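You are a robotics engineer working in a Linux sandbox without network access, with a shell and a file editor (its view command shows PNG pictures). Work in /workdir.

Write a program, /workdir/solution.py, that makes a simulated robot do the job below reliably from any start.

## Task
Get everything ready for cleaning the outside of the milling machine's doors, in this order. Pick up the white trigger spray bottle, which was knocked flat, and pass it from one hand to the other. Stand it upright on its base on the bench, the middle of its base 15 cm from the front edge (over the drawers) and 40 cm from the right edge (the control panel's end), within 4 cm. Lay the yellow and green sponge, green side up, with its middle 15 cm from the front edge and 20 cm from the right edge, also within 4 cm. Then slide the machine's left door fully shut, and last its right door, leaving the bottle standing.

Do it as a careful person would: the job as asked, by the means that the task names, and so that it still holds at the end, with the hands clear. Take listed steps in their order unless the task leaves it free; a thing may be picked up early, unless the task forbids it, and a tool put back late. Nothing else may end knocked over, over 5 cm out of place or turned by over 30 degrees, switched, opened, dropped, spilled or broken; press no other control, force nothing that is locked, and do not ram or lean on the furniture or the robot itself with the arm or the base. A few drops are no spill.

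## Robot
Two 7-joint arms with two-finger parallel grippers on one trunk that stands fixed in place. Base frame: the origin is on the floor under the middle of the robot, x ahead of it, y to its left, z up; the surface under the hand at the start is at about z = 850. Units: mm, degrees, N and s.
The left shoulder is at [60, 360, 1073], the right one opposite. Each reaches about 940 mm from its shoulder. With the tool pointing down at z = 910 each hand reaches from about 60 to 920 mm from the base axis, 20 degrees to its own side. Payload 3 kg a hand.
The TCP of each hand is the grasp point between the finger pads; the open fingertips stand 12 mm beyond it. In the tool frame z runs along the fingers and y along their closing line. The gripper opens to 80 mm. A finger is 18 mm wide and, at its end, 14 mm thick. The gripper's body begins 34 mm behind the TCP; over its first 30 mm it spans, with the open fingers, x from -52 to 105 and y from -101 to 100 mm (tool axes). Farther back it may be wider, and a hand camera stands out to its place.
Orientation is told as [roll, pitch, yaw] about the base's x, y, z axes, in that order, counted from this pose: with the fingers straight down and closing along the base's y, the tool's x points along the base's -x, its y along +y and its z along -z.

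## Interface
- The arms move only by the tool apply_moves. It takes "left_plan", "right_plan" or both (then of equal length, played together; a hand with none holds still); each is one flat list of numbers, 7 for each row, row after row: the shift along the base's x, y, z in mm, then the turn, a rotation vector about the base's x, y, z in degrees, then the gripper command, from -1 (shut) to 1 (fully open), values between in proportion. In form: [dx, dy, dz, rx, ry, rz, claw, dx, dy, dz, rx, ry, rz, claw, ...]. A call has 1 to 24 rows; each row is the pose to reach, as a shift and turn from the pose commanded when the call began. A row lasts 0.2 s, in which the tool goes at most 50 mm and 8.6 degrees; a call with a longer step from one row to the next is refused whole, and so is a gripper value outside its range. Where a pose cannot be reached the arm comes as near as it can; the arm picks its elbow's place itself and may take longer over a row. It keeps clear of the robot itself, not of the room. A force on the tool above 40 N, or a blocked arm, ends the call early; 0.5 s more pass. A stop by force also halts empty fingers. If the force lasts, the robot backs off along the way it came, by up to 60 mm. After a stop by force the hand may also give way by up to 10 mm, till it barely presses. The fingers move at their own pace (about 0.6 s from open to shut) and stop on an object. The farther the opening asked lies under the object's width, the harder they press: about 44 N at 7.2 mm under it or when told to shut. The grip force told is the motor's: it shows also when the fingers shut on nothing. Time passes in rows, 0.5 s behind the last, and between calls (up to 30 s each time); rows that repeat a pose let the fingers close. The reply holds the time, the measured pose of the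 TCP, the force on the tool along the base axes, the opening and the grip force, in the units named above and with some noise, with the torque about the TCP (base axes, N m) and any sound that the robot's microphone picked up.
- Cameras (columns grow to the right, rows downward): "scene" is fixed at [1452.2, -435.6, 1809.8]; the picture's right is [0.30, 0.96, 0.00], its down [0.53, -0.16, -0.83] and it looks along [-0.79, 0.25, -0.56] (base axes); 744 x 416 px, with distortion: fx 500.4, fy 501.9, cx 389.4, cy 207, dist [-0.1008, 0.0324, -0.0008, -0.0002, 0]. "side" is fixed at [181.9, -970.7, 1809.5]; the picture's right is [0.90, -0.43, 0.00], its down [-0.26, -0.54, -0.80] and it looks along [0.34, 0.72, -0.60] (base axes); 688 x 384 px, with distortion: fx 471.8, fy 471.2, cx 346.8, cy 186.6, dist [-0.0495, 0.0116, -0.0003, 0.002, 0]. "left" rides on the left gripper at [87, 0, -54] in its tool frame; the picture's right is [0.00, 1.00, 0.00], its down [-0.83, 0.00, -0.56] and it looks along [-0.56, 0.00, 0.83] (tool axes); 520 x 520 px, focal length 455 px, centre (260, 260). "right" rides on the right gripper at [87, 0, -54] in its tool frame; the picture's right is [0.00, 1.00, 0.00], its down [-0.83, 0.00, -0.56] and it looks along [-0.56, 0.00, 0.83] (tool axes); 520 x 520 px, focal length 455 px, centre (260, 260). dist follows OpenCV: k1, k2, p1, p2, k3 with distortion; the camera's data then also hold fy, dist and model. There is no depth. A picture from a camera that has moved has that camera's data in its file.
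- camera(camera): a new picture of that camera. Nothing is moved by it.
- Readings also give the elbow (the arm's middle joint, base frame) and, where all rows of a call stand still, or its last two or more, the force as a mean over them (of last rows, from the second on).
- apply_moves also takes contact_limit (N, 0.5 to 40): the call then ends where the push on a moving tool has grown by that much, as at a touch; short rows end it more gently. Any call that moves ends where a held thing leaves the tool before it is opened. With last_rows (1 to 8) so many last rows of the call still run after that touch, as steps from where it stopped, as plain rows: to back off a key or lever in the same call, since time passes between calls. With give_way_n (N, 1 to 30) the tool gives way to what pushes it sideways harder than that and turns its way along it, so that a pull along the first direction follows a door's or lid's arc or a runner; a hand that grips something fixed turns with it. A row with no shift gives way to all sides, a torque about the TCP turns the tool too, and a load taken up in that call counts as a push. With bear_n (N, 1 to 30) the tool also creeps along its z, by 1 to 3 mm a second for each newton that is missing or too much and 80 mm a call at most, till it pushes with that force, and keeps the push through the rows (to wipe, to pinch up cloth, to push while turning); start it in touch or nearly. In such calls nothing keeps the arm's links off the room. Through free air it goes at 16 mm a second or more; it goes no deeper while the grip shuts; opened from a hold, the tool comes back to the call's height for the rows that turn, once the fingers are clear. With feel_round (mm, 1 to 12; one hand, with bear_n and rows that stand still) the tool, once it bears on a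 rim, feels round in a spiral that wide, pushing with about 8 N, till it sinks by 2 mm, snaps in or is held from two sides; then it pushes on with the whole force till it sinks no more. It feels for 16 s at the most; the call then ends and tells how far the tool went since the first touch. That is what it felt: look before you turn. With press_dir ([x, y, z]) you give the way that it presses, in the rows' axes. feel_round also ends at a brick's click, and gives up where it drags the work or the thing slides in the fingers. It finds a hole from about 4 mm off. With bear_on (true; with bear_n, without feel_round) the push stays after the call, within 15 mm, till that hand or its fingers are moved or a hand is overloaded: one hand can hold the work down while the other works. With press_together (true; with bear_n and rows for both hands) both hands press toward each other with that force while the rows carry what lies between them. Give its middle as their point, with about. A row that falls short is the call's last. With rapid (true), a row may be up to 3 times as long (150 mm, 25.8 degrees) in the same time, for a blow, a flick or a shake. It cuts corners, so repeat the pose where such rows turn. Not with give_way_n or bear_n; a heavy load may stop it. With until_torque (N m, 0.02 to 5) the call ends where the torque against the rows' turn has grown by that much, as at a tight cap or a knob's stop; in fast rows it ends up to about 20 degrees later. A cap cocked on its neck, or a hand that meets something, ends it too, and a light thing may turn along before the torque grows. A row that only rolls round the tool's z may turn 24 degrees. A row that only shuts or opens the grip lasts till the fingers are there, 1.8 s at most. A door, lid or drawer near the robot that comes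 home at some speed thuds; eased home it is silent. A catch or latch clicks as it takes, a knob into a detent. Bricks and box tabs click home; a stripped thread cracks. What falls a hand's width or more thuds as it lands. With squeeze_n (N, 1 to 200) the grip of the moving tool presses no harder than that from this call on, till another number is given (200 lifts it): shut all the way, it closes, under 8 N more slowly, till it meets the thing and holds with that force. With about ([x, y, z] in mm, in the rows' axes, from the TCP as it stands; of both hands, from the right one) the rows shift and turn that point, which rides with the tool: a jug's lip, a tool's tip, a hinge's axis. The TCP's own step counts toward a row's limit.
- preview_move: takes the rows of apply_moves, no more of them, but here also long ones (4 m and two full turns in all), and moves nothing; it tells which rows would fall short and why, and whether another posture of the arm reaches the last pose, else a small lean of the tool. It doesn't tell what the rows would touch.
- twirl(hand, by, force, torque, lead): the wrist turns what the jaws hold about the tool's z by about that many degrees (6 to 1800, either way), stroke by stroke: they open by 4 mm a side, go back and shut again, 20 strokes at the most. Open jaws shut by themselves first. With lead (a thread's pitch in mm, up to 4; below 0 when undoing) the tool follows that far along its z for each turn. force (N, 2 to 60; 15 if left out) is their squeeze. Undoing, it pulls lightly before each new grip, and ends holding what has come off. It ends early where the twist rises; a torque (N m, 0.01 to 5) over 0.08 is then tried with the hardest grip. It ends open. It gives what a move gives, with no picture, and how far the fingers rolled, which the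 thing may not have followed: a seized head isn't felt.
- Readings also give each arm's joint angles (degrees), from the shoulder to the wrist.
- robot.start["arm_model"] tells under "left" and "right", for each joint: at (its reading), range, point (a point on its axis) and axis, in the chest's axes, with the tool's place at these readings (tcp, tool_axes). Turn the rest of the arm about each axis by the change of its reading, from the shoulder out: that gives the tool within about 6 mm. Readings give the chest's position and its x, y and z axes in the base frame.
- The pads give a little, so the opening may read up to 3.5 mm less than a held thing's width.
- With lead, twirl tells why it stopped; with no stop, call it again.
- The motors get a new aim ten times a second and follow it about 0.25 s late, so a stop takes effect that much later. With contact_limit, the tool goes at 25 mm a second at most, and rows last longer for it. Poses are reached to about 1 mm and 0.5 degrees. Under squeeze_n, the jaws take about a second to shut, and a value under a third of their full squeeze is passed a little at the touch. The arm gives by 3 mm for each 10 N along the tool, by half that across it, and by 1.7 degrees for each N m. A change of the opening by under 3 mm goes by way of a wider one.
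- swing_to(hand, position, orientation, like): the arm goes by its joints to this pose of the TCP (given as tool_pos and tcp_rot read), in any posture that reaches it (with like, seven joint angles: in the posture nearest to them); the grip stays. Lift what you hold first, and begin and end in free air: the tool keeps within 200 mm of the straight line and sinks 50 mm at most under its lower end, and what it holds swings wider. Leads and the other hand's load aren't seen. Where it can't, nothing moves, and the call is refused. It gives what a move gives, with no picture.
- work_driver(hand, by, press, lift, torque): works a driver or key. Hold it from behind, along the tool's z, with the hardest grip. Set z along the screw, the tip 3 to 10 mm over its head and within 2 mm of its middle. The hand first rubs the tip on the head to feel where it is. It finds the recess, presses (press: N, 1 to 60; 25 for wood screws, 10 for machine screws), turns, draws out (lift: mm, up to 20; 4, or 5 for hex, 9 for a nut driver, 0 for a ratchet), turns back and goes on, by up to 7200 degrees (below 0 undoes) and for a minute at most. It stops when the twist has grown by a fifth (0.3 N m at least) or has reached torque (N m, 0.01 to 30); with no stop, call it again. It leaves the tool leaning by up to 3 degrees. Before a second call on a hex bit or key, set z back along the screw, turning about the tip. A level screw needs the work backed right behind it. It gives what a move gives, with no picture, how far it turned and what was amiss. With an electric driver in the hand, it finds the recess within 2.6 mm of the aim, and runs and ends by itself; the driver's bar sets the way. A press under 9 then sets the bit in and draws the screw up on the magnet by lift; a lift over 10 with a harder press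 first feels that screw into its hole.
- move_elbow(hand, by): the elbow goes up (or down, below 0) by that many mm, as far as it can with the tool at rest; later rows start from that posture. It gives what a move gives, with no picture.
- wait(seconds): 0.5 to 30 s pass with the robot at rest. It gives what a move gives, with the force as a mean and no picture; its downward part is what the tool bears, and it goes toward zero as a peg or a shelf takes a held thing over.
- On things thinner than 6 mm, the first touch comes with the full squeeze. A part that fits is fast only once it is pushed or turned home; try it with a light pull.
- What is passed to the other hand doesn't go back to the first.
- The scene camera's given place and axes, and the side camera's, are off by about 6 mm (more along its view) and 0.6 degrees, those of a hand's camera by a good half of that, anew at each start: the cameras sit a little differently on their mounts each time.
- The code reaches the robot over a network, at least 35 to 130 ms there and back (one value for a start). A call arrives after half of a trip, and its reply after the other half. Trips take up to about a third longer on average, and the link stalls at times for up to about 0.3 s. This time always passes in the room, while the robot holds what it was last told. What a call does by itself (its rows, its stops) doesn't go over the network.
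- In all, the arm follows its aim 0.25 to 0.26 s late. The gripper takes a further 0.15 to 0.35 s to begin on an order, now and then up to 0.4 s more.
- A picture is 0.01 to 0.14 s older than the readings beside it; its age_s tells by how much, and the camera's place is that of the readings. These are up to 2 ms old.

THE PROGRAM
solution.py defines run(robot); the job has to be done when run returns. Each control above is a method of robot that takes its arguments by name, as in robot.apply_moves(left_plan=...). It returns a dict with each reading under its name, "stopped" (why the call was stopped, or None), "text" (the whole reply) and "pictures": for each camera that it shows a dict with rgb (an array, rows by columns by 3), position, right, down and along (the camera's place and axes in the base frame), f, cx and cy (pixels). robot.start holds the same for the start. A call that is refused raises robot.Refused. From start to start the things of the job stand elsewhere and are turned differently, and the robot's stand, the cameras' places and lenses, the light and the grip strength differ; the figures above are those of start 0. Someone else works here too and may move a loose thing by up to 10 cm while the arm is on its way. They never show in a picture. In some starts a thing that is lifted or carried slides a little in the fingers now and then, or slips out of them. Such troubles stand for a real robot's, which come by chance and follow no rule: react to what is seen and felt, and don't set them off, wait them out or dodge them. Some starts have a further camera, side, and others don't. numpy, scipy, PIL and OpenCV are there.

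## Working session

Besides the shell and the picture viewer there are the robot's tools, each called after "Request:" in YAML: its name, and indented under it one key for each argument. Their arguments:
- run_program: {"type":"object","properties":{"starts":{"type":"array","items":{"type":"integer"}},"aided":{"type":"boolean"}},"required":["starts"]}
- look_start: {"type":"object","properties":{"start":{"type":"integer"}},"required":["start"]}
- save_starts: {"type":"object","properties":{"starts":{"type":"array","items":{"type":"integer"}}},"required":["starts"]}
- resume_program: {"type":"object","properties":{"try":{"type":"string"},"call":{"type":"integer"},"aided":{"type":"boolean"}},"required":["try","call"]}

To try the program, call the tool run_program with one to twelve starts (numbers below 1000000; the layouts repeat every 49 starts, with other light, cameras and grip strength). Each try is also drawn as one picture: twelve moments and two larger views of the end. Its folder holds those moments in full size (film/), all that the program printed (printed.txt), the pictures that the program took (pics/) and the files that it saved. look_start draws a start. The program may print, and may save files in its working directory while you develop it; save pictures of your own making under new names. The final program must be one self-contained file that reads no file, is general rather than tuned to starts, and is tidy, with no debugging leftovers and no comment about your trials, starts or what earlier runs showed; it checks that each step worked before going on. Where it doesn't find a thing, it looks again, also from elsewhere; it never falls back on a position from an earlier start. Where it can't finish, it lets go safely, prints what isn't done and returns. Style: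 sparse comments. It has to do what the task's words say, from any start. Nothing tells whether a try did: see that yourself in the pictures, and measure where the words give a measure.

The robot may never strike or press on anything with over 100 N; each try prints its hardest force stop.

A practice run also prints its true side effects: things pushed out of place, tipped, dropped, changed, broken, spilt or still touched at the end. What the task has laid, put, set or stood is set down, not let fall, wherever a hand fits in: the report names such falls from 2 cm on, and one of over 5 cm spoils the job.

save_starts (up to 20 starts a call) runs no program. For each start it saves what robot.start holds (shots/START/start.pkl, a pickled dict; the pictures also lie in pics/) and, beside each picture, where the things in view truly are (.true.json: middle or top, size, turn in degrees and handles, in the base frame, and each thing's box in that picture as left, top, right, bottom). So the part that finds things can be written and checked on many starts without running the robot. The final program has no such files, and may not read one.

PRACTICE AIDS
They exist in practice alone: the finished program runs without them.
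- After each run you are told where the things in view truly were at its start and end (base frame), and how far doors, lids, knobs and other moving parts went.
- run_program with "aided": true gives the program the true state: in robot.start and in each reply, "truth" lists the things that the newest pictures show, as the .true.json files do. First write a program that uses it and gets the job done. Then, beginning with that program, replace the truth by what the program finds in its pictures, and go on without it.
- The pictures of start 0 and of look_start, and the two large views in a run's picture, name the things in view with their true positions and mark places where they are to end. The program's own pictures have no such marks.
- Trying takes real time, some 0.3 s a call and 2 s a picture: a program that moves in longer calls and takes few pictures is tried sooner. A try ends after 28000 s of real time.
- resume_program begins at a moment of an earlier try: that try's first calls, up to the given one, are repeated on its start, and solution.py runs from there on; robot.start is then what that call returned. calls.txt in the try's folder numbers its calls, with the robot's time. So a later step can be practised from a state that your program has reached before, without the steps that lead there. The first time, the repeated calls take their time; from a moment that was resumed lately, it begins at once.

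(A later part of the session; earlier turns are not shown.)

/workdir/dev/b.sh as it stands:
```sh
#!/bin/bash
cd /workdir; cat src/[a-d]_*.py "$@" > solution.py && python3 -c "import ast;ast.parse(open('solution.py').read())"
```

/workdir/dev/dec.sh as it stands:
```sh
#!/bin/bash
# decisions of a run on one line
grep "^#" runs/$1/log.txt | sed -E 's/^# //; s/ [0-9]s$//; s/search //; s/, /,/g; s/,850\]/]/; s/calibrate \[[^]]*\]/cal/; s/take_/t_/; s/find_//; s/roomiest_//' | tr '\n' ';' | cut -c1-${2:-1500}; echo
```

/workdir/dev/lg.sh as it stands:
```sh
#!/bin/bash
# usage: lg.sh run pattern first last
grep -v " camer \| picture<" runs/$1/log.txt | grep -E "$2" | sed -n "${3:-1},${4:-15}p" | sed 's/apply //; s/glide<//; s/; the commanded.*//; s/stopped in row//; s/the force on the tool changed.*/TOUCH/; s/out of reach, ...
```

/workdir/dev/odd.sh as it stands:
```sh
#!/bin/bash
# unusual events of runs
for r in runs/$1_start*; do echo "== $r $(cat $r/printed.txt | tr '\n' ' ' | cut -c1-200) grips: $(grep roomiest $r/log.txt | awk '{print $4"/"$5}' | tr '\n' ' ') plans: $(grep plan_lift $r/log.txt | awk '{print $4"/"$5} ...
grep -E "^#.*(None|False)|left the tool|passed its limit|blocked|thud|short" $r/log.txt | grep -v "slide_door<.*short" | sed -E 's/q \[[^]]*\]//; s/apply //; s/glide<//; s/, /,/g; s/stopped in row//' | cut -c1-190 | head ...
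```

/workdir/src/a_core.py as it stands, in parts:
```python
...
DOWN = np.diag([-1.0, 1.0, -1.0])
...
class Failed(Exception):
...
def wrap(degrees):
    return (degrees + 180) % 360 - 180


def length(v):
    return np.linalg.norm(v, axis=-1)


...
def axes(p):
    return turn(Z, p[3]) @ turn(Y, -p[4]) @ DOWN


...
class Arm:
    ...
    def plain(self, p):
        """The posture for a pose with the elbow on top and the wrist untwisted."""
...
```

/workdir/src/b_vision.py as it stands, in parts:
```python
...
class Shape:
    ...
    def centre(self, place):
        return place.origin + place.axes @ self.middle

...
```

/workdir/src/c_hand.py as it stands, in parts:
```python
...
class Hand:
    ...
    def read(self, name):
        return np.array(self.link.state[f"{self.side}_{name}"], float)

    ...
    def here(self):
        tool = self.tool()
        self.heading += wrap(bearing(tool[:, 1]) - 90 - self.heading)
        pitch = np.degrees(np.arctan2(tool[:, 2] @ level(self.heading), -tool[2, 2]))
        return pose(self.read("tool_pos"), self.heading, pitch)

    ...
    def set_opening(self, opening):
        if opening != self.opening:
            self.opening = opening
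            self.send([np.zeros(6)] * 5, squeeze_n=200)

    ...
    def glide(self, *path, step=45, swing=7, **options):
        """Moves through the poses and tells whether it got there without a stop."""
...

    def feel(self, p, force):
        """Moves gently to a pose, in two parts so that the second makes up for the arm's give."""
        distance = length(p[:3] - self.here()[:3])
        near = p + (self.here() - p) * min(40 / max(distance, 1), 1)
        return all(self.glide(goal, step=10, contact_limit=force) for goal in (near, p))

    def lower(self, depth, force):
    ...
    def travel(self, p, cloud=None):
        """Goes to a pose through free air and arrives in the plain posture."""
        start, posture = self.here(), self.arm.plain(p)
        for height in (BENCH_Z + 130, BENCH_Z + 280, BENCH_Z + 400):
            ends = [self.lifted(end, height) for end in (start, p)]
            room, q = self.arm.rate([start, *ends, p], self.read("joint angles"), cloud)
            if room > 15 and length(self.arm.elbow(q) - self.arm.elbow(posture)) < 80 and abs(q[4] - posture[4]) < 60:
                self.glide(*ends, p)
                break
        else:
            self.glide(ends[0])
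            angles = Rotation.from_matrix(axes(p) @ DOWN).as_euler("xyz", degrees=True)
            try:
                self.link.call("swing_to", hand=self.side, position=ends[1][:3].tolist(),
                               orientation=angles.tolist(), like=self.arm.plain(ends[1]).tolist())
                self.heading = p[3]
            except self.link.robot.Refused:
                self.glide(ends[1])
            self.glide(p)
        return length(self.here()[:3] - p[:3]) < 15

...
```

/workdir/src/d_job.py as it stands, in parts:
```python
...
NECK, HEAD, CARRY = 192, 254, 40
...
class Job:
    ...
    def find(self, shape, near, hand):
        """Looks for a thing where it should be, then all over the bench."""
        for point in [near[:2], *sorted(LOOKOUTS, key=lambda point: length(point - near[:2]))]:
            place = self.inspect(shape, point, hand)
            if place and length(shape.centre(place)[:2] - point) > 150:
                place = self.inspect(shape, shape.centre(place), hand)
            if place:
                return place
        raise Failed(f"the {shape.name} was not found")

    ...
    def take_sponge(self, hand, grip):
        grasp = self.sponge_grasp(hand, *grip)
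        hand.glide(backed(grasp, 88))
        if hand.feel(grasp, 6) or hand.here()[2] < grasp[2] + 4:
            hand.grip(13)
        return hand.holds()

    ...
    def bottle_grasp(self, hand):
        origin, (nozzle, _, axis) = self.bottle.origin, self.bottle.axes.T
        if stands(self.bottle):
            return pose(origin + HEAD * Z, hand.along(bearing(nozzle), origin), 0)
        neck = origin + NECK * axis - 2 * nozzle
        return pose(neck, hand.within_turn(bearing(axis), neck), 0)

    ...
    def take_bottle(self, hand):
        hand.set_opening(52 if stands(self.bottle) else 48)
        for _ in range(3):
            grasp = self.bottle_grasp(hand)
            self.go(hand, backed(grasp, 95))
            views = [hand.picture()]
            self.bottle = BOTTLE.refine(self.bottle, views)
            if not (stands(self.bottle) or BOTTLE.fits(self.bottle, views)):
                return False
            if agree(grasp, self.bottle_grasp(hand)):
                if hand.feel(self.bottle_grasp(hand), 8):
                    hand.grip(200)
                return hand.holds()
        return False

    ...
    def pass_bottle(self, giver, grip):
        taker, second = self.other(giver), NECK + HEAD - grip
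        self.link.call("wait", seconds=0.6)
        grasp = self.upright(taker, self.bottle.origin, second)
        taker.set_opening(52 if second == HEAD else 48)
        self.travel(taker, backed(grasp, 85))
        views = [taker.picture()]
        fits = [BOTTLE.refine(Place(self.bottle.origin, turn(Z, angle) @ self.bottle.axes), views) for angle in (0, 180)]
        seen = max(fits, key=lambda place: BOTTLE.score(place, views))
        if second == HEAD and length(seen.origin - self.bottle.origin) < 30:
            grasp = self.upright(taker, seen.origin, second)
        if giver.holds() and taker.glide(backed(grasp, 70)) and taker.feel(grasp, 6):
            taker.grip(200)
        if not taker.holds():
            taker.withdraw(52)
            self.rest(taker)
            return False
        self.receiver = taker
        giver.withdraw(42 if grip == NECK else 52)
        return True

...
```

```bash
cd /workdir; cat dev/data.py | head -40; python3 - <<'E'
import sys; sys.path.insert(0,'dev')
from vis import *
import pickle
ims=[]
for n in ('v132_right_take_bottle','v152_right_take_bottle','v148_left_find_bottle'):
    r=pickle.load(open(f'runs/017_start10/{n}.pkl','rb'))
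    im=cv2.imdecode(r['picture']['rgb'],1)
    ims.append(im)
cv2.imwrite('/tmp/a.png',np.hstack(ims)[...,::-1])
E
```

```text
import glob,pickle,cv2,numpy as np,os,re
def records(run,pat='*'):
    out=[]
    for f in sorted(glob.glob(f'/workdir/runs/{run}/v[0-9][0-9][0-9]_{pat}.pkl')):
        r=pickle.load(open(f,'rb')); r['picture']['rgb']=cv2.imdecode(r['picture']['rgb'],1); r['name']=os.path.basename(f)[:-4]; r['run']=run
        r['T']={t['name']:t for t in r['truth'] or []}; out.append(r)
    return out
def sheet(ims,cols,size,out,labels=None):
    o=[]
    for i,im in enumerate(ims):
        if im.ndim==2: im=cv2.cvtColor(np.clip(im,0,255).astype(np.uint8),cv2.COLOR_GRAY2RGB)
        im=cv2.resize(np.clip(im,0,255).astype(np.uint8)[...,::-1],size,interpolation=cv2.INTER_AREA)
        if labels: cv2.putText(im,labels[i],(3,12),0,0.4,(0,255,255),1)
        o.append(im)
    while len(o)%cols: o.append(o[0]*0)
    cv2.imwrite(out,np.vstack([np.hstack(o[i:i+cols]) for i in range(0,len(o),cols)]))
```

View /tmp/a.png

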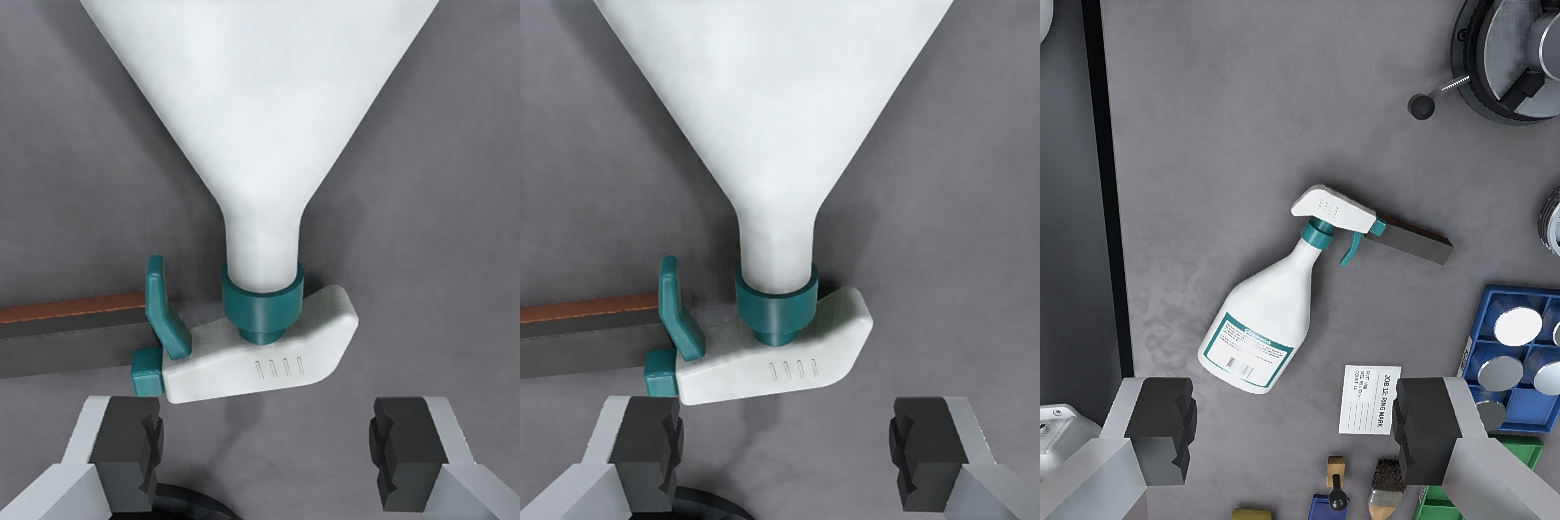

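```bash
cd /workdir; cat dev/ed.py; python3 - <<'E'
import sys; sys.path.insert(0,'dev')
import re
def sub(f,a,b):
    s=open(f).read(); assert s.count(a)==1,(f,a,s.count(a)); open(f,'w').write(s.replace(a,b))
sub('src/c_hand.py','''            angles = Rotation.from_matrix(axes(p) @ DOWN).as_euler("xyz", degrees=True)
''','')
sub('src/c_hand.py','''orientation=angles.tolist(), like=self.arm.plain(ends[1]).tolist())''','''orientation=[0.0, -float(p[4]), float(wrap(p[3]))], like=self.arm.plain(ends[1]).tolist())''')
sub('src/c_hand.py','''    def feel(self, p, force):
        """Moves gently to a pose, in two parts so that the second makes up for the arm's give."""
        distance = length(p[:3] - self.here()[:3])
        near = p + (self.here() - p) * min(40 / max(distance, 1), 1)
        return all(self.glide(goal, step=10, contact_limit=force) for goal in (near, p))
''','''    def feel(self, p, force, slack=0):
        """Moves gently to a pose and tells whether it got there, or within `slack` of it, before a touch."""
        distance = length(p[:3] - self.here()[:3])
        near = p + (self.here() - p) * min(40 / max(distance, 1), 1)
        untouched = all(self.glide(goal, step=10, contact_limit=force) for goal in (near, p))
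        return untouched or length(p[:3] - self.here()[:3]) < slack
''')
sub('src/d_job.py','''        if hand.feel(grasp, 6) or hand.here()[2] < grasp[2] + 4:''','''        if hand.feel(grasp, 6, slack=5):''')
sub('src/d_job.py','''                if hand.feel(self.bottle_grasp(hand), 8):''','''                if hand.feel(self.bottle_grasp(hand), 8, slack=9):''')
sub('src/d_job.py','''        taker.set_opening(52 if second == HEAD else 48)''','''        taker.set_opening(52 if second == HEAD else 44)''')
sub('src/d_job.py','''taker.feel(grasp, 6):''','''taker.feel(grasp, 6, slack=6):''')
sub('src/d_job.py','''            if place:
                return place
        raise Failed(f"the {shape.name} was not found")''','''            if place and (shape.centre(place) - self.bench.origin) @ self.bench.axes[:, 0] > -30:
                return place
        raise Failed(f"the {shape.name} was not found on the bench")''')
E
dev/b.sh dev/log.py; cat runs/017_start8/calls.txt | sed -n 128,133p | cut -c1-300
```

```text
def sub(p,a,b,n=1):
    p='/workdir/src/'+p; s=open(p).read(); assert s.count(a)>=1,(p,a); assert n==0 or s.count(a)==n,(p,a,s.count(a)); open(p,'w').write(s.replace(a,b))
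def between(p,a,b,new):
    p='/workdir/src/'+p; s=open(p).read(); i=s.index(a); j=s.index(b,i) if b else len(s); open(p,'w').write(s[:i]+new+s[j:])
128 196.9 s wait
129 199.1 s apply_moves
130 199.9 s apply_moves
131 203.2 s swing_to
132 204.5 s apply_moves
133 205.3 s apply_moves
```

Request:
run_program:
  starts: [205,221,226,235,244,196,197,198,199,207,208,209]

```text
start 205: the program ran to its end; ended at 436 s after 268 calls; force stops 0; side effects: none; picture: runs/018_start205/film.png
truly, at the start (base frame, mm): spray bottle middle [488.0, 326.0, 877.0], turned -55.0 degrees; loading bench top [585.0, 75.0, 850.0], turned -90.0 degrees; sponge middle [525.0, 234.0, 866.0]; left sliding door middle [1019.0, 491.0, 1372.0], slid to 353.0 (shut 0.0, open 353.0); right sliding door middle [1019.0, -627.0, 1372.0], slid to 353.0 (shut 0.0, open 353.0)
truly, at the end (base frame, mm): spray bottle middle [420.0, -150.0, 985.0], turned 0.0 degrees; loading bench top [585.0, 75.0, 850.0], turned -90.0 degrees; sponge middle [425.0, -348.0, 866.0]; left sliding door middle [1019.0, 138.0, 1372.0], slid to -0.0 (shut 0.0, open 353.0); right sliding door middle [1019.0, -274.0, 1372.0], slid to -0.0 (shut 0.0, open 353.0); spray bottle trigger middle [383.0, -150.0, 1075.0], turned to -0.0 degrees (shut 0.0, open 20.0)
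truly, parts that move: left sliding door slides from 0 (shut) to 353 (open) mm: 353 at the start, -0 to 353 on the way, -0 at the end; right sliding door slides from 0 (shut) to 353 (open) mm: 353 at the start, -0 to 353 on the way, -0 at the end; chuck lever turns from 0 (shut) to 100 (open) degrees: 90.2 at the start, 90.2 to 90.2 on the way, 90.2 at the end; right chuck jaw slides from 0 (shut) to 10 (open) mm: 7.9 at the start, 7.9 to 7.9 on the way, 7.9 at the end; left chuck jaw slides from 0 (shut) to 10 (open) mm: 7.9 at the start, 7.9 to 7.9 on the way, 7.9 at the end; rear chuck jaw slides from 0 (shut) to 10 (open) mm: 7.9 at the start, 7.9 to 7.9 on the way, 7.9 at the end; spray bottle trigger turns from 0 (shut) to 20 (open) degrees: -0 at the start, -0 to -0 on the way, -0 at the end; air valve lever turns from 0 (shut) to 90 (open) degrees: 90 at the start, 90 to 90 on the way, 90 at the end

start 221: the program ran to its end; ended at 404 s after 262 calls; force stops 0; side effects: none; picture: runs/018_start221/film.png
truly, at the start (base frame, mm): spray bottle middle [413.0, 411.0, 877.0], turned -51.0 degrees; loading bench top [535.0, 175.0, 850.0], turned -90.0 degrees; sponge middle [474.0, 294.0, 866.0]; left sliding door middle [969.0, 591.0, 1372.0], slid to 353.0 (shut 0.0, open 353.0); right sliding door middle [969.0, -527.0, 1372.0], slid to 353.0 (shut 0.0, open 353.0)
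truly, at the end (base frame, mm): spray bottle middle [371.0, -48.0, 985.0], turned 0.0 degrees; loading bench top [535.0, 175.0, 850.0], turned -90.0 degrees; sponge middle [375.0, -248.0, 866.0]; left sliding door middle [969.0, 238.0, 1372.0], slid to 0.0 (shut 0.0, open 353.0); right sliding door middle [969.0, -174.0, 1372.0], slid to -0.0 (shut 0.0, open 353.0); left chuck jaw middle [618.0, 448.0, 911.0], slid to 7.9 (shut 0.0, open 10.0); chuck lever middle [539.0, 351.0, 896.0], turned to 90.2 degrees (shut 0.0, open 100.0); round aluminium slug middle [640.0, 410.0, 917.0], turned -87.0 degrees
truly, parts that move: left sliding door slides from 0 (shut) to 353 (open) mm: 353 at the start, -0 to 353 on the way, 0 at the end; right sliding door slides from 0 (shut) to 353 (open) mm: 353 at the start, -0 to 353 on the way, -0 at the end; chuck lever turns from 0 (shut) to 100 (open) degrees: 90.2 at the start, 90.2 to 90.2 on the way, 90.2 at the end; right chuck jaw slides from 0 (shut) to 10 (open) mm: 7.9 at the start, 7.9 to 7.9 on the way, 7.9 at the end; rear chuck jaw slides from 0 (shut) to 10 (open) mm: 7.9 at the start, 7.9 to 7.9 on the way, 7.9 at the end; left chuck jaw slides from 0 (shut) to 10 (open) mm: 7.9 at the start, 7.9 to 7.9 on the way, 7.9 at the end; spray bottle trigger turns from 0 (shut) to 20 (open) degrees: -0 at the start, -0 to -0 on the way, -0 at the end; vise switch turns from 0 (shut) to 90 (open) degrees: 0 at the start, 0 to 0 on the way, 0 at the end

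start 226: the program ran to its end; ended at 427 s after 263 calls; force stops 0; side effects: none; picture: runs/018_start226/film.png
truly, at the start (base frame, mm): spray bottle middle [413.0, 361.0, 877.0], turned -51.0 degrees; loading bench top [535.0, 125.0, 850.0], turned -90.0 degrees; sponge middle [612.0, 40.0, 866.0]; left sliding door middle [969.0, 541.0, 1372.0], slid to 353.0 (shut 0.0, open 353.0); right sliding door middle [969.0, -577.0, 1372.0], slid to 353.0 (shut 0.0, open 353.0)
truly, at the end (base frame, mm): spray bottle middle [371.0, -99.0, 985.0], turned 0.0 degrees; loading bench top [535.0, 125.0, 850.0], turned -90.0 degrees; sponge middle [375.0, -296.0, 866.0]; left sliding door middle [969.0, 188.0, 1372.0], slid to 0.0 (shut 0.0, open 353.0); right sliding door middle [969.0, -224.0, 1372.0], slid to 0.0 (shut 0.0, open 353.0); left chuck jaw middle [618.0, 398.0, 911.0], slid to 7.9 (shut 0.0, open 10.0)
truly, parts that move: left sliding door slides from 0 (shut) to 353 (open) mm: 353 at the start, -0 to 353 on the way, 0 at the end; right sliding door slides from 0 (shut) to 353 (open) mm: 353 at the start, 0 to 353 on the way, 0 at the end; chuck lever turns from 0 (shut) to 100 (open) degrees: 90.2 at the start, 90.2 to 90.2 on the way, 90.2 at the end; right chuck jaw slides from 0 (shut) to 10 (open) mm: 7.9 at the start, 7.9 to 7.9 on the way, 7.9 at the end; rear chuck jaw slides from 0 (shut) to 10 (open) mm: 7.9 at the start, 7.9 to 7.9 on the way, 7.9 at the end; left chuck jaw slides from 0 (shut) to 10 (open) mm: 7.9 at the start, 7.9 to 7.9 on the way, 7.9 at the end; spray bottle trigger turns from 0 (shut) to 20 (open) degrees: -0 at the start, -0 to -0 on the way, -0 at the end; air valve lever turns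 from 0 (shut) to 90 (open) degrees: 90 at the start, 90 to 90 on the way, 90 at the end

start 235: the program ran to its end; ended at 401 s after 253 calls; force stops 0; side effects: none; picture: runs/018_start235/film.png
truly, at the start (base frame, mm): spray bottle middle [413.0, 311.0, 877.0], turned -51.0 degrees; loading bench top [535.0, 75.0, 850.0], turned -90.0 degrees; sponge middle [421.0, 134.0, 866.0]; left sliding door middle [969.0, 491.0, 1372.0], slid to 353.0 (shut 0.0, open 353.0); right sliding door middle [969.0, -627.0, 1372.0], slid to 353.0 (shut 0.0, open 353.0)
truly, at the end (base frame, mm): spray bottle middle [370.0, -148.0, 985.0], turned 0.0 degrees; loading bench top [535.0, 75.0, 850.0], turned -90.0 degrees; sponge middle [376.0, -346.0, 866.0]; left sliding door middle [969.0, 138.0, 1372.0], slid to -0.0 (shut 0.0, open 353.0); right sliding door middle [969.0, -274.0, 1372.0], slid to 0.0 (shut 0.0, open 353.0); spray bottle trigger middle [333.0, -148.0, 1075.0], turned to -0.0 degrees (shut 0.0, open 20.0); scrap tin middle [560.0, 610.0, 880.0], turned -90.0 degrees
truly, parts that move: left sliding door slides from 0 (shut) to 353 (open) mm: 353 at the start, -0 to 353 on the way, -0 at the end; right sliding door slides from 0 (shut) to 353 (open) mm: 353 at the start, 0 to 353 on the way, 0 at the end; chuck lever turns from 0 (shut) to 100 (open) degrees: 90.2 at the start, 90.2 to 90.2 on the way, 90.2 at the end; right chuck jaw slides from 0 (shut) to 10 (open) mm: 7.9 at the start, 7.9 to 7.9 on the way, 7.9 at the end; left chuck jaw slides from 0 (shut) to 10 (open) mm: 7.9 at the start, 7.9 to 7.9 on the way, 7.9 at the end; rear chuck jaw slides from 0 (shut) to 10 (open) mm: 7.9 at the start, 7.9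 to 7.9 on the way, 7.9 at the end; spray bottle trigger turns from 0 (shut) to 20 (open) degrees: -0 at the start, -0 to -0 on the way, -0 at the end; air valve lever turns from 0 (shut) to 90 (open) degrees: 90 at the start, 90 to 90 on the way, 90 at the end

start 244: the program ran to its end; ended at 398 s after 248 calls; force stops 0; side effects: none; picture: runs/018_start244/film.png
truly, at the start (base frame, mm): spray bottle middle [463.0, 411.0, 877.0], turned -51.0 degrees; loading bench top [585.0, 175.0, 850.0], turned -90.0 degrees; sponge middle [438.0, 75.0, 866.0]; left sliding door middle [1019.0, 591.0, 1372.0], slid to 353.0 (shut 0.0, open 353.0); right sliding door middle [1019.0, -527.0, 1372.0], slid to 353.0 (shut 0.0, open 353.0)
truly, at the end (base frame, mm): spray bottle middle [424.0, -48.0, 985.0], turned 0.0 degrees; loading bench top [585.0, 175.0, 850.0], turned -90.0 degrees; sponge middle [427.0, -246.0, 866.0]; left sliding door middle [1019.0, 238.0, 1372.0], slid to -0.0 (shut 0.0, open 353.0); right sliding door middle [1019.0, -174.0, 1372.0], slid to -0.0 (shut 0.0, open 353.0)
truly, parts that move: left sliding door slides from 0 (shut) to 353 (open) mm: 353 at the start, -0 to 353 on the way, -0 at the end; right sliding door slides from 0 (shut) to 353 (open) mm: 353 at the start, -0 to 353 on the way, -0 at the end; chuck lever turns from 0 (shut) to 100 (open) degrees: 90.2 at the start, 90.2 to 90.2 on the way, 90.2 at the end; right chuck jaw slides from 0 (shut) to 10 (open) mm: 7.9 at the start, 7.9 to 7.9 on the way, 7.9 at the end; left chuck jaw slides from 0 (shut) to 10 (open) mm: 7.9 at the start, 7.9 to 7.9 on the way, 7.9 at the end; spray bottle trigger turns from 0 (shut) to 20 (open) degrees: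 -0 at the start, -0 to -0 on the way, -0 at the end; rear chuck jaw slides from 0 (shut) to 10 (open) mm: 7.9 at the start, 7.9 to 7.9 on the way, 7.9 at the end; vise switch turns from 0 (shut) to 90 (open) degrees: 0 at the start, 0 to 0 on the way, 0 at the end

start 196: the program ran to its end; ended at 397 s after 252 calls; force stops 0; side effects: none; picture: runs/018_start196/film.png
truly, at the start (base frame, mm): spray bottle middle [413.0, 311.0, 877.0], turned -51.0 degrees; loading bench top [535.0, 75.0, 850.0], turned -90.0 degrees; sponge middle [416.0, 57.0, 866.0]; left sliding door middle [969.0, 491.0, 1372.0], slid to 353.0 (shut 0.0, open 353.0); right sliding door middle [969.0, -626.0, 1372.0], slid to 353.0 (shut 0.0, open 353.0)
truly, at the end (base frame, mm): spray bottle middle [372.0, -148.0, 985.0], turned 0.0 degrees; loading bench top [535.0, 75.0, 850.0], turned -90.0 degrees; sponge middle [377.0, -346.0, 866.0]; left sliding door middle [969.0, 138.0, 1372.0], slid to -0.0 (shut 0.0, open 353.0); right sliding door middle [969.0, -273.0, 1372.0], slid to -0.0 (shut 0.0, open 353.0); spray bottle trigger middle [336.0, -148.0, 1075.0], turned to -0.0 degrees (shut 0.0, open 20.0); scrap tin middle [560.0, 610.0, 880.0], turned -90.0 degrees
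truly, parts that move: left sliding door slides from 0 (shut) to 353 (open) mm: 353 at the start, -0 to 353 on the way, -0 at the end; right sliding door slides from 0 (shut) to 353 (open) mm: 353 at the start, -0 to 353 on the way, -0 at the end; chuck lever turns from 0 (shut) to 100 (open) degrees: 90.2 at the start, 90.2 to 90.2 on the way, 90.2 at the end; right chuck jaw slides from 0 (shut) to 10 (open) mm: 7.9 at the start, 7.9 to 7.9 on the way, 7.9 at the end; left chuck jaw slides from 0 (shut) to 10 (open) mm: 7.9 at the start, 7.9 to 7.9 on the way, 7.9 at the end; rear chuck jaw slides from 0 (shut) to 10 (open) mm: 7.9 at the start, 7.9 to 7.9 on the way, 7.9 at the end; spray bottle trigger turns from 0 (shut) to 20 (open) degrees: -0 at the start, -0 to -0 on the way, -0 at the end; air valve lever turns from 0 (shut) to 90 (open) degrees: 90 at the start, 90 to 90 on the way, 90 at the end

start 197: the program ran to its end; ended at 407 s after 258 calls; force stops 0; side effects: none; picture: runs/018_start197/film.png
truly, at the start (base frame, mm): spray bottle middle [413.0, 361.0, 877.0], turned -51.0 degrees; loading bench top [535.0, 125.0, 850.0], turned -90.0 degrees; sponge middle [426.0, 169.0, 866.0]; left sliding door middle [969.0, 541.0, 1372.0], slid to 353.0 (shut 0.0, open 353.0); right sliding door middle [969.0, -576.0, 1372.0], slid to 353.0 (shut 0.0, open 353.0)
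truly, at the end (base frame, mm): spray bottle middle [372.0, -97.0, 985.0], turned 0.0 degrees; loading bench top [535.0, 125.0, 850.0], turned -90.0 degrees; sponge middle [376.0, -297.0, 866.0]; left sliding door middle [969.0, 188.0, 1372.0], slid to 0.0 (shut 0.0, open 353.0); right sliding door middle [969.0, -223.0, 1372.0], slid to -0.0 (shut 0.0, open 353.0); left chuck jaw middle [618.0, 398.0, 911.0], slid to 7.9 (shut 0.0, open 10.0)
truly, parts that move: left sliding door slides from 0 (shut) to 353 (open) mm: 353 at the start, -0 to 353 on the way, 0 at the end; right sliding door slides from 0 (shut) to 353 (open) mm: 353 at the start, -0 to 353 on the way, -0 at the end; chuck lever turns from 0 (shut) to 100 (open) degrees: 90.2 at the start, 90.2 to 90.2 on the way, 90.2 at the end; right chuck jaw slides from 0 (shut) to 10 (open) mm: 7.9 at the start, 7.9 to 7.9 on the way, 7.9 at the end; rear chuck jaw slides from 0 (shut) to 10 (open) mm: 7.9 at the start, 7.9 to 7.9 on the way, 7.9 at the end; left chuck jaw slides from 0 (shut) to 10 (open) mm: 7.9 at the start, 7.9 to 7.9 on the way, 7.9 at the end; spray bottle trigger turns from 0 (shut) to 20 (open) degrees: -0 at the start, -0 to -0 on the way, -0 at the end; air valve lever turns from 0 (shut) to 90 (open) degrees: 90 at the start, 90 to 90 on the way, 90 at the end

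start 198: the program ran to its end; ended at 399 s after 255 calls; force stops 0; side effects: none; picture: runs/018_start198/film.png
truly, at the start (base frame, mm): spray bottle middle [413.0, 261.0, 877.0], turned -51.0 degrees; loading bench top [535.0, 25.0, 850.0], turned -90.0 degrees; sponge middle [484.0, -84.0, 866.0]; left sliding door middle [969.0, 441.0, 1372.0], slid to 353.0 (shut 0.0, open 353.0); right sliding door middle [969.0, -677.0, 1372.0], slid to 353.0 (shut 0.0, open 353.0)
truly, at the end (base frame, mm): spray bottle middle [371.0, -197.0, 985.0], turned 0.0 degrees; loading bench top [535.0, 25.0, 850.0], turned -90.0 degrees; sponge middle [374.0, -399.0, 866.0]; left sliding door middle [969.0, 88.0, 1372.0], slid to 0.0 (shut 0.0, open 353.0); right sliding door middle [969.0, -324.0, 1372.0], slid to -0.0 (shut 0.0, open 353.0); spray bottle trigger middle [334.0, -197.0, 1075.0], turned to -0.0 degrees (shut 0.0, open 20.0); scrap tin middle [560.0, 560.0, 880.0], turned -90.0 degrees; aluminium offcut middle [542.0, 570.0, 861.0], turned -90.0 degrees; ink pad middle [525.0, -460.0, 856.0], turned -93.0 degrees
truly, parts that move: left sliding door slides from 0 (shut) to 353 (open) mm: 353 at the start, -0 to 353 on the way, 0 at the end; right sliding door slides from 0 (shut) to 353 (open) mm: 353 at the start, -0 to 353 on the way, -0 at the end; right chuck jaw slides from 0 (shut) to 10 (open) mm: 7.9 at the start, 7.9 to 7.9 on the way, 7.9 at the end; chuck lever turns from 0 (shut) to 100 (open) degrees: 90.2 at the start, 90.2 to 90.2 on the way, 90.2 at the end; left chuck jaw slides from 0 (shut) to 10 (open) mm: 7.9 at the start, 7.9 to 7.9 on the way, 7.9 at the end; rear chuck jaw slides from 0 (shut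) to 10 (open) mm: 7.9 at the start, 7.9 to 7.9 on the way, 7.9 at the end; spray bottle trigger turns from 0 (shut) to 20 (open) degrees: -0 at the start, -0 to -0 on the way, -0 at the end; air valve lever turns from 0 (shut) to 90 (open) degrees: 90 at the start, 90 to 90 on the way, 90 at the end

start 199: the program ran to its end; ended at 245 s after 166 calls; force stops 0; side effects: spray on the floor; spray was dropped, not set down; picture: runs/018_start199/film.png
truly, at the start (base frame, mm): spray bottle middle [413.0, 361.0, 877.0], turned -51.0 degrees; loading bench top [535.0, 125.0, 850.0], turned -90.0 degrees; sponge middle [398.0, 46.0, 866.0]; left sliding door middle [969.0, 541.0, 1372.0], slid to 353.0 (shut 0.0, open 353.0); right sliding door middle [969.0, -576.0, 1372.0], slid to 353.0 (shut 0.0, open 353.0)
truly, at the end (base frame, mm): spray bottle middle [24.0, 806.0, 27.0], turned 121.0 degrees; loading bench top [535.0, 125.0, 850.0], turned -90.0 degrees; sponge middle [402.0, -408.0, 866.0]; left sliding door middle [969.0, 541.0, 1372.0], slid to 353.0 (shut 0.0, open 353.0); right sliding door middle [969.0, -576.0, 1372.0], slid to 353.0 (shut 0.0, open 353.0); left chuck jaw middle [618.0, 398.0, 911.0], slid to 7.9 (shut 0.0, open 10.0)
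truly, parts that move: left sliding door slides from 0 (shut) to 353 (open) mm: 353 at the start, 353 to 353 on the way, 353 at the end; right sliding door slides from 0 (shut) to 353 (open) mm: 353 at the start, 353 to 353 on the way, 353 at the end; chuck lever turns from 0 (shut) to 100 (open) degrees: 90.2 at the start, 90.2 to 90.2 on the way, 90.2 at the end; right chuck jaw slides from 0 (shut) to 10 (open) mm: 7.9 at the start, 7.9 to 7.9 on the way, 7.9 at the end; rear chuck jaw slides from 0 (shut) to 10 (open) mm: 7.9 at the start, 7.9 to 7.9 on the way, 7.9 at the end; left chuck jaw slides from 0 (shut) to 10 (open) mm: 7.9 at the start, 7.9 to 7.9 on the way, 7.9 at the end; spray bottle trigger turns from 0 (shut) to 20 (open) degrees: -0 at the start, -0 to -0 on the way, -0 at the end; air valve lever turns from 0 (shut) to 90 (open) degrees: 90 at the start, 90 to 90 on the way, 90 at the end
Stopped: the bottle was not found on the bench. Not done: pass the bottle and stand it up; lay the sponge; shut the left door; shut the right door; check the bottle and the sponge.

start 207: the program ran to its end; ended at 390 s after 242 calls; force stops 0; side effects: none; picture: runs/018_start207/film.png
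truly, at the start (base frame, mm): spray bottle middle [463.0, 311.0, 877.0], turned -51.0 degrees; loading bench top [585.0, 75.0, 850.0], turned -90.0 degrees; sponge middle [502.0, 26.0, 866.0]; left sliding door middle [1019.0, 491.0, 1372.0], slid to 353.0 (shut 0.0, open 353.0); right sliding door middle [1019.0, -626.0, 1372.0], slid to 353.0 (shut 0.0, open 353.0)
truly, at the end (base frame, mm): spray bottle middle [421.0, -146.0, 985.0], turned 0.0 degrees; loading bench top [585.0, 75.0, 850.0], turned -90.0 degrees; sponge middle [425.0, -346.0, 866.0]; left sliding door middle [1019.0, 138.0, 1372.0], slid to -0.0 (shut 0.0, open 353.0); right sliding door middle [1019.0, -273.0, 1372.0], slid to -0.0 (shut 0.0, open 353.0); spray bottle trigger middle [385.0, -146.0, 1075.0], turned to -0.0 degrees (shut 0.0, open 20.0)
truly, parts that move: left sliding door slides from 0 (shut) to 353 (open) mm: 353 at the start, -0 to 353 on the way, -0 at the end; right sliding door slides from 0 (shut) to 353 (open) mm: 353 at the start, -0 to 353 on the way, -0 at the end; chuck lever turns from 0 (shut) to 100 (open) degrees: 90.2 at the start, 90.2 to 90.2 on the way, 90.2 at the end; right chuck jaw slides from 0 (shut) to 10 (open) mm: 7.9 at the start, 7.9 to 7.9 on the way, 7.9 at the end; left chuck jaw slides from 0 (shut) to 10 (open) mm: 7.9 at the start, 7.9 to 7.9 on the way, 7.9 at the end; rear chuck jaw slides from 0 (shut) to 10 (open) mm: 7.9 at the start, 7.9 to 7.9 on the way, 7.9 at the end; spray bottle trigger turns from 0 (shut) to 20 (open) degrees: -0 at the start, -0 to -0 on the way, -0 at the end; air valve lever turns from 0 (shut) to 90 (open) degrees: 90 at the start, 90 to 90 on the way, 90 at the end

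start 208: the program ran to its end; ended at 388 s after 241 calls; force stops 0; side effects: none; picture: runs/018_start208/film.png
truly, at the start (base frame, mm): spray bottle middle [463.0, 311.0, 877.0], turned -51.0 degrees; loading bench top [585.0, 75.0, 850.0], turned -90.0 degrees; sponge middle [454.0, 67.0, 866.0]; left sliding door middle [1019.0, 491.0, 1372.0], slid to 353.0 (shut 0.0, open 353.0); right sliding door middle [1019.0, -626.0, 1372.0], slid to 353.0 (shut 0.0, open 353.0)
truly, at the end (base frame, mm): spray bottle middle [423.0, -148.0, 985.0], turned 0.0 degrees; loading bench top [585.0, 75.0, 850.0], turned -90.0 degrees; sponge middle [426.0, -345.0, 866.0]; left sliding door middle [1019.0, 138.0, 1372.0], slid to -0.0 (shut 0.0, open 353.0); right sliding door middle [1019.0, -273.0, 1372.0], slid to -0.0 (shut 0.0, open 353.0); spray bottle trigger middle [386.0, -148.0, 1075.0], turned to -0.0 degrees (shut 0.0, open 20.0)
truly, parts that move: left sliding door slides from 0 (shut) to 353 (open) mm: 353 at the start, -0 to 353 on the way, -0 at the end; right sliding door slides from 0 (shut) to 353 (open) mm: 353 at the start, 0 to 353 on the way, -0 at the end; chuck lever turns from 0 (shut) to 100 (open) degrees: 90.2 at the start, 90.2 to 90.2 on the way, 90.2 at the end; right chuck jaw slides from 0 (shut) to 10 (open) mm: 7.9 at the start, 7.9 to 7.9 on the way, 7.9 at the end; left chuck jaw slides from 0 (shut) to 10 (open) mm: 7.9 at the start, 7.9 to 7.9 on the way, 7.9 at the end; rear chuck jaw slides from 0 (shut) to 10 (open) mm: 7.9 at the start, 7.9 to 7.9 on the way, 7.9 at the end; spray bottle trigger turns from 0 (shut) to 20 (open) degrees: -0 at the start, -0 to -0 on the way, -0 at the end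; air valve lever turns from 0 (shut) to 90 (open) degrees: 90 at the start, 90 to 90 on the way, 90 at the end

start 209: the program ran to its end; ended at 379 s after 241 calls; force stops 0; side effects: none; picture: runs/018_start209/film.png
truly, at the start (base frame, mm): spray bottle middle [463.0, 311.0, 877.0], turned -51.0 degrees; loading bench top [585.0, 75.0, 850.0], turned -90.0 degrees; sponge middle [432.0, 49.0, 866.0]; left sliding door middle [1019.0, 491.0, 1372.0], slid to 353.0 (shut 0.0, open 353.0); right sliding door middle [1019.0, -627.0, 1372.0], slid to 353.0 (shut 0.0, open 353.0)
truly, at the end (base frame, mm): spray bottle middle [423.0, -147.0, 985.0], turned 0.0 degrees; loading bench top [585.0, 75.0, 850.0], turned -90.0 degrees; sponge middle [426.0, -346.0, 866.0]; left sliding door middle [1019.0, 138.0, 1372.0], slid to -0.0 (shut 0.0, open 353.0); right sliding door middle [1019.0, -274.0, 1372.0], slid to 0.0 (shut 0.0, open 353.0); spray bottle trigger middle [387.0, -147.0, 1075.0], turned to -0.0 degrees (shut 0.0, open 20.0)
truly, parts that move: left sliding door slides from 0 (shut) to 353 (open) mm: 353 at the start, -0 to 353 on the way, -0 at the end; right sliding door slides from 0 (shut) to 353 (open) mm: 353 at the start, 0 to 353 on the way, 0 at the end; chuck lever turns from 0 (shut) to 100 (open) degrees: 90.2 at the start, 90.2 to 90.2 on the way, 90.2 at the end; right chuck jaw slides from 0 (shut) to 10 (open) mm: 7.9 at the start, 7.9 to 7.9 on the way, 7.9 at the end; left chuck jaw slides from 0 (shut) to 10 (open) mm: 7.9 at the start, 7.9 to 7.9 on the way, 7.9 at the end; rear chuck jaw slides from 0 (shut) to 10 (open) mm: 7.9 at the start, 7.9 to 7.9 on the way, 7.9 at the end; spray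 bottle trigger turns from 0 (shut) to 20 (open) degrees: -0 at the start, -0 to -0 on the way, -0 at the end; air valve lever turns from 0 (shut) to 90 (open) degrees: 90 at the start, 90 to 90 on the way, 90 at the end
```

```bash
cd /workdir; dev/dec.sh 018_start199 1500; dev/lg.sh 018_start199 "move_bottle|take_bottle" 1 40 260; dev/odd.sh 018
```

```text
19 cal 282;35 cal 461;46 bench [226,-500] x0 up;55 bottle [521,443,877] x128 z-142;61 sponge [398,46] x-165 up;64 sponge [396,46] x-163 up;64 grip 0 0;68 t_sponge True;81 sponge [403,-408] x91 up;81 plan_lift left [376.0,-50.0,1082.0,-90.0,90.0] 0;89 t_bottle True;107 bottle None;113 bottle None;123 bottle None;129 bottle None;135 bottle None;141 bottle None;147 bottle None;157 bottle None;163 bottle None;

82 127.1 set_opening<take_bottle<move_bottle<stand_bottle l [402,497,1270] F [0,0,0] w 48.3 0 q [-20,-34,1,123,-7,90,-104] 
83 131.4 travel<rest<take_bottle r [400,-519,1283] F [0,1,0] w 80.1 0 q [-34,-31,6,118,3,93,-4] 
84 134.2 travel<take_bottle<move_bottle l [370,322,973] F [0,0,0] w 48.3 0 q [6,-35,2,168,1,47,-136] 
87 138.1 feel<take_bottle<move_bottle l [372,322,916] F [0,0,0] w 48.3 0 q [6,-25,1,171,1,34,-136] 
88 140.3 feel<take_bottle<move_bottle l [372,322,878] F [1,-1,0] w 48.3 0 q [6,-16,1,171,1,25,-134] 
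89 142.4 grip<take_bottle<move_bottle<stand_bottle l [372,322,878] F [0,0,0] w 29.7 40 q [6,-16,1,171,1,25,-134] 
# 89 take_bottle True 0s
90 143.8 move_bottle<stand_bottle<run l [369,320,928] F [0,0,-4] w 29.7 40 q [7,-28,1,170,1,38,-134] 
91 145.0 move_bottle<stand_bottle<run l [373,322,971] F [0,0,-5] w 29.7 41 q [8,-27,-6,160,8,58,-144] 
92 146.4 move_bottle<stand_bottle<run l [380,328,1008] F [0,0,-2] w 29.7 41 q [8,-20,-12,148,14,77,-149] 
93 147.7 move_bottle<stand_bottle<run l [391,337,1029] F [0,1,-5] w 29.7 40 q [8,-11,-17,137,19,92,-154] 
94 149.2 move_bottle<stand_bottle<run l [403,347,1054] F [-1,1,-7] w 29.8 41 q [6,1,-20,126,24,111,-158] 
95 150.7 move_bottle<stand_bottle<run l [403,348,1086] F [1,1,-8] w 29.7 0 q [4,10,-20,118,30,129,-160] 
96 152.7 set_opening<withdraw<move_bottle<stand_bottle l [403,348,1085] F [-1,0,-9] w 47.4 0 q [4,10,-20,118,30,129,-159] 
97 154.5 withdraw<move_bottle<stand_bottle l [488,416,1103] F [0,0,-8] w 47.6 0 q [-4,27,-20,91,30,142,-162] 
== runs/018_start196  grips: 0/0 0/0  plans: left/[376.0, 
10 11.4 travel<look<circle l [619,226,1250] F [0,0,0] w 80.0 0   left hand out of reach,approached as far as the arm can: row 7 (row 7: the arm is stretched; short by 6.0 mm 
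11 12.1 travel<look<circle l [618,227,1250] F [0,-1,1] w 80.0 0   left hand out of reach,approached as far as the arm can: row 1 (row 1: the arm is stretched; short by 5.0 mm 
28 35.9 travel<look<circle r [619,-225,1250] F [0,0,0] w 79.9 0   right hand out of reach,approached as far as the arm can: row 7 (row 7: the arm is stretched; short by 6.0 mm
29 36.6 travel<look<circle r [619,-225,1249] F [0,-1,0] w 79.9 0   right hand out of reach,approached as far as the arm can: row 1 (row 1: the arm is stretched; short by 6.0 mm
== runs/018_start197  grips: 0/0 0/0  plans: left/[376.0, 
10 12.1 travel<look<circle l [619,225,1249] F [0,-1,0] w 79.8 0   left hand out of reach,approached as far as the arm can: row 7 (row 7: the arm is stretched; short by 6.0 mm 
11 12.9 travel<look<circle l [618,225,1248] F [0,-1,-1] w 79.8 0   left hand out of reach,approached as far as the arm can: row 1 (row 1: the arm is stretched; short by 5.0 mm 
26 35.4 travel<look<circle r [619,-224,1251] F [0,0,-1] w 80.0 0   right hand out of reach,approached as far as the arm can: row 7 (row 7: the arm is stretched; short by 6.0 mm
27 36.2 travel<look<circle r [619,-225,1250] F [-1,0,0] w 80.0 0   right hand out of reach,approached as far as the arm can: row 1 (row 1: the arm is stretched; short by 6.0 mm
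== runs/018_start198  grips: 0/0 0/-10  plans: left/[377.4, 
10 11.1 travel<look<circle l [619,224,1250] F [0,0,0] w 80.1 0   left hand out of reach,approached as far as the arm can: row 7 (row 7: the arm is stretched; short by 6.0 mm 
11 11.9 travel<look<circle l [619,224,1251] F [0,0,0] w 80.1 0   left hand out of reach,approached as far as the arm can: row 1 (row 1: the arm is stretched; short by 6.0 mm 
26 33.9 travel<look<circle r [620,-224,1248] F [0,0,0] w 79.8 0   right hand out of reach,approached as far as the arm can: row 7 (row 7: the arm is stretched; short by 6.0 mm
27 35.1 travel<look<circle r [619,-224,1248] F [0,0,0] w 79.8 0   right hand out of reach,approached as far as the arm can: row 1 (row 1: the arm is stretched; short by 5.0 mm
== runs/018_start199 Stopped: the bottle was not found on the bench. Not done: pass the bottle and stand it up; lay the sponge; shut the left door; shut the right door; check the bottle and the sponge.  grips: 0/0  plans: left/[376.0, 
10 12.2 travel<look<circle l [618,226,1250] F [0,0,0] w 79.9 0   left hand out of reach,approached as far as the arm can: row 7 (row 7: the arm is stretched; short by 6.0 mm 
11 13.1 travel<look<circle l [618,226,1249] F [0,0,-1] w 79.9 0   left hand out of reach,approached as far as the arm can: row 1 (row 1: the arm is stretched; short by 6.0 mm 
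26 36.3 travel<look<circle r [618,-225,1250] F [-1,1,0] w 80.2 0   right hand out of reach,approached as far as the arm can: row 7 (row 7: the arm is stretched; short by 7.0 mm
27 37.1 travel<look<circle r [619,-225,1250] F [1,0,0] w 80.2 0   right hand out of reach,approached as far as the arm can: row 1 (row 1: the arm is stretched; short by 6.0 mm
99 159.4 swing travel<look<circle<inspect l [260,414,1270] F [0,0,0] w 48.2 0   heard: thud,thud,thud
== runs/018_start205  grips: -24/-20 0/0 0/0  plans: left/[424.0, 
10 11.4 travel<look<circle l [619,224,1252] F [1,1,-1] w 80.2 0   left hand out of reach,approached as far as the arm can: row 7 (row 7: the arm is stretched; short by 6.0 mm 
11 12.2 travel<look<circle l [617,226,1250] F [1,0,0] w 80.2 0   left hand out of reach,approached as far as the arm can: row 1 (row 1: the arm is stretched; short by 6.0 mm 
26 35.3 travel<look<circle r [618,-227,1249] F [1,0,0] w 80.1 0   right hand out of reach,approached as far as the arm can: row 7 (row 7: the arm is stretched; short by 6.0 mm
27 36.1 travel<look<circle r [618,-228,1249] F [0,-1,-1] w 80.1 0   right hand out of reach,approached as far as the arm can: row 1 (row 1: the arm is stretched; short by 5.0 mm
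== runs/018_start207  grips: 0/0 0/0  plans: left/[426.0, 
10 10.7 travel<look<circle l [618,226,1248] F [0,0,0] w 80.1 0   left hand out of reach,approached as far as the arm can: row 7 (row 7: the arm is stretched; short by 5.0 mm 
11 11.9 travel<look<circle l [618,227,1248] F [1,0,0] w 80.1 0   left hand out of reach,approached as far as the arm can: row 1 (row 1: the arm is stretched; short by 5.0 mm 
26 33.9 travel<look<circle r [617,-225,1252] F [0,0,0] w 80.2 0   right hand out of reach,approached as far as the arm can: row 7 (row 7: the arm is stretched; short by 7.0 mm
27 35.0 travel<look<circle r [616,-225,1251] F [-1,0,1] w 80.2 0   right hand out of reach,approached as far as the arm can: row 1 (row 1: the arm is stretched; short by 7.0 mm
== runs/018_start208  grips: 0/0 0/0  plans: left/[426.0, 
10 11.3 travel<look<circle l [620,225,1250] F [0,0,1] w 79.7 0   left hand out of reach,approached as far as the arm can: row 7 (row 7: the arm is stretched; short by 6.0 mm 
11 12.1 travel<look<circle l [619,225,1249] F [1,0,0] w 79.7 0   left hand out of reach,approached as far as the arm can: row 1 (row 1: the arm is stretched; short by 5.0 mm 
26 34.3 travel<look<circle r [619,-227,1248] F [-1,1,0] w 80.1 0   right hand out of reach,approached as far as the arm can: row 7 (row 7: the arm is stretched; short by 5.0 mm
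27 35.0 travel<look<circle r [618,-227,1248] F [1,0,0] w 80.1 0   right hand out of reach,approached as far as the arm can: row 1 (row 1: the arm is stretched; short by 5.0 mm
== runs/018_start209  grips: 0/0 0/0  plans: left/[424.4, 
10 11.3 travel<look<circle l [619,225,1250] F [0,0,0] w 80.1 0   left hand out of reach,approached as far as the arm can: row 7 (row 7: the arm is stretched; short by 5.0 mm 
11 12.0 travel<look<circle l [619,226,1249] F [-1,0,1] w 80.1 0   left hand out of reach,approached as far as the arm can: row 1 (row 1: the arm is stretched; short by 6.0 mm 
26 33.3 travel<look<circle r [620,-225,1248] F [1,0,0] w 80.1 0   right hand out of reach,approached as far as the arm can: row 7 (row 7: the arm is stretched; short by 5.0 mm
27 34.2 travel<look<circle r [620,-226,1248] F [1,0,1] w 80.1 0   right hand out of reach,approached as far as the arm can: row 1 (row 1: the arm is stretched; short by 5.0 mm
== runs/018_start221  grips: 12/20 0/0  plans: left/[376.0, 
12 12.6 travel<look<circle l [619,226,1249] F [0,0,0] w 80.1 0   left hand out of reach,approached as far as the arm can: row 7 (row 7: the arm is stretched; short by 6.0 mm 
13 13.4 travel<look<circle l [620,226,1248] F [0,0,0] w 80.1 0   left hand out of reach,approached as far as the arm can: row 1 (row 1: the arm is stretched; short by 4.0 mm 
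28 34.9 travel<look<circle r [618,-222,1249] F [-1,1,1] w 79.8 0   right hand out of reach,approached as far as the arm can: row 7 (row 7: the arm is stretched; short by 5.0 mm
29 35.6 travel<look<circle r [618,-224,1249] F [0,0,0] w 79.8 0   right hand out of reach,approached as far as the arm can: row 1 (row 1: the arm is stretched; short by 7.0 mm
== runs/018_start226  grips: -12/20 0/0  plans: left/[376.0, 
12 13.6 travel<look<circle l [620,225,1249] F [0,1,0] w 80.0 0   left hand out of reach,approached as far as the arm can: row 7 (row 7: the arm is stretched; short by 7.0 mm 
13 14.7 travel<look<circle l [619,225,1249] F [0,0,0] w 80.0 0   left hand out of reach,approached as far as the arm can: row 1 (row 1: the arm is stretched; short by 4.0 mm 
30 40.9 travel<look<circle r [618,-225,1248] F [1,0,0] w 79.7 0   right hand out of reach,approached as far as the arm can: row 7 (row 7: the arm is stretched; short by 5.0 mm
31 41.9 travel<look<circle r [618,-224,1248] F [0,0,0] w 79.7 0   right hand out of reach,approached as far as the arm can: row 1 (row 1: the arm is stretched; short by 6.0 mm
== runs/018_start235  grips: 0/0 0/0  plans: left/[372.9, 
12 12.6 travel<look<circle l [620,226,1250] F [-1,-1,1] w 80.0 0   left hand out of reach,approached as far as the arm can: row 7 (row 7: the arm is stretched; short by 6.0 mm 
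13 13.4 travel<look<circle l [619,226,1249] F [0,0,0] w 80.0 0   left hand out of reach,approached as far as the arm can: row 1 (row 1: the arm is stretched; short by 4.0 mm 
30 37.6 travel<look<circle r [618,-226,1249] F [-1,-1,0] w 80.0 0   right hand out of reach,approached as far as the arm can: row 7 (row 7: the arm is stretched; short by 6.0 mm
31 38.4 travel<look<circle r [619,-226,1248] F [0,1,0] w 80.0 0   right hand out of reach,approached as far as the arm can: row 1 (row 1: the arm is stretched; short by 6.0 mm
== runs/018_start244  grips: 0/0 0/0  plans: left/[428.0, 
10 10.7 travel<look<circle l [618,224,1249] F [0,1,0] w 79.8 0   left hand out of reach,approached as far as the arm can: row 7 (row 7: the arm is stretched; short by 6.0 mm 
11 11.7 travel<look<circle l [618,225,1249] F [0,-1,0] w 79.8 0   left hand out of reach,approached as far as the arm can: row 1 (row 1: the arm is stretched; short by 6.0 mm 
28 35.7 travel<look<circle r [620,-225,1249] F [0,0,0] w 80.0 0   right hand out of reach,approached as far as the arm can: row 7 (row 7: the arm is stretched; short by 6.0 mm
29 36.4 travel<look<circle r [618,-225,1250] F [-1,-1,0] w 80.0 0   right hand out of reach,approached as far as the arm can: row 1 (row 1: the arm is stretched; short by 5.0 mm
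# 62 search sponge None 1s
```

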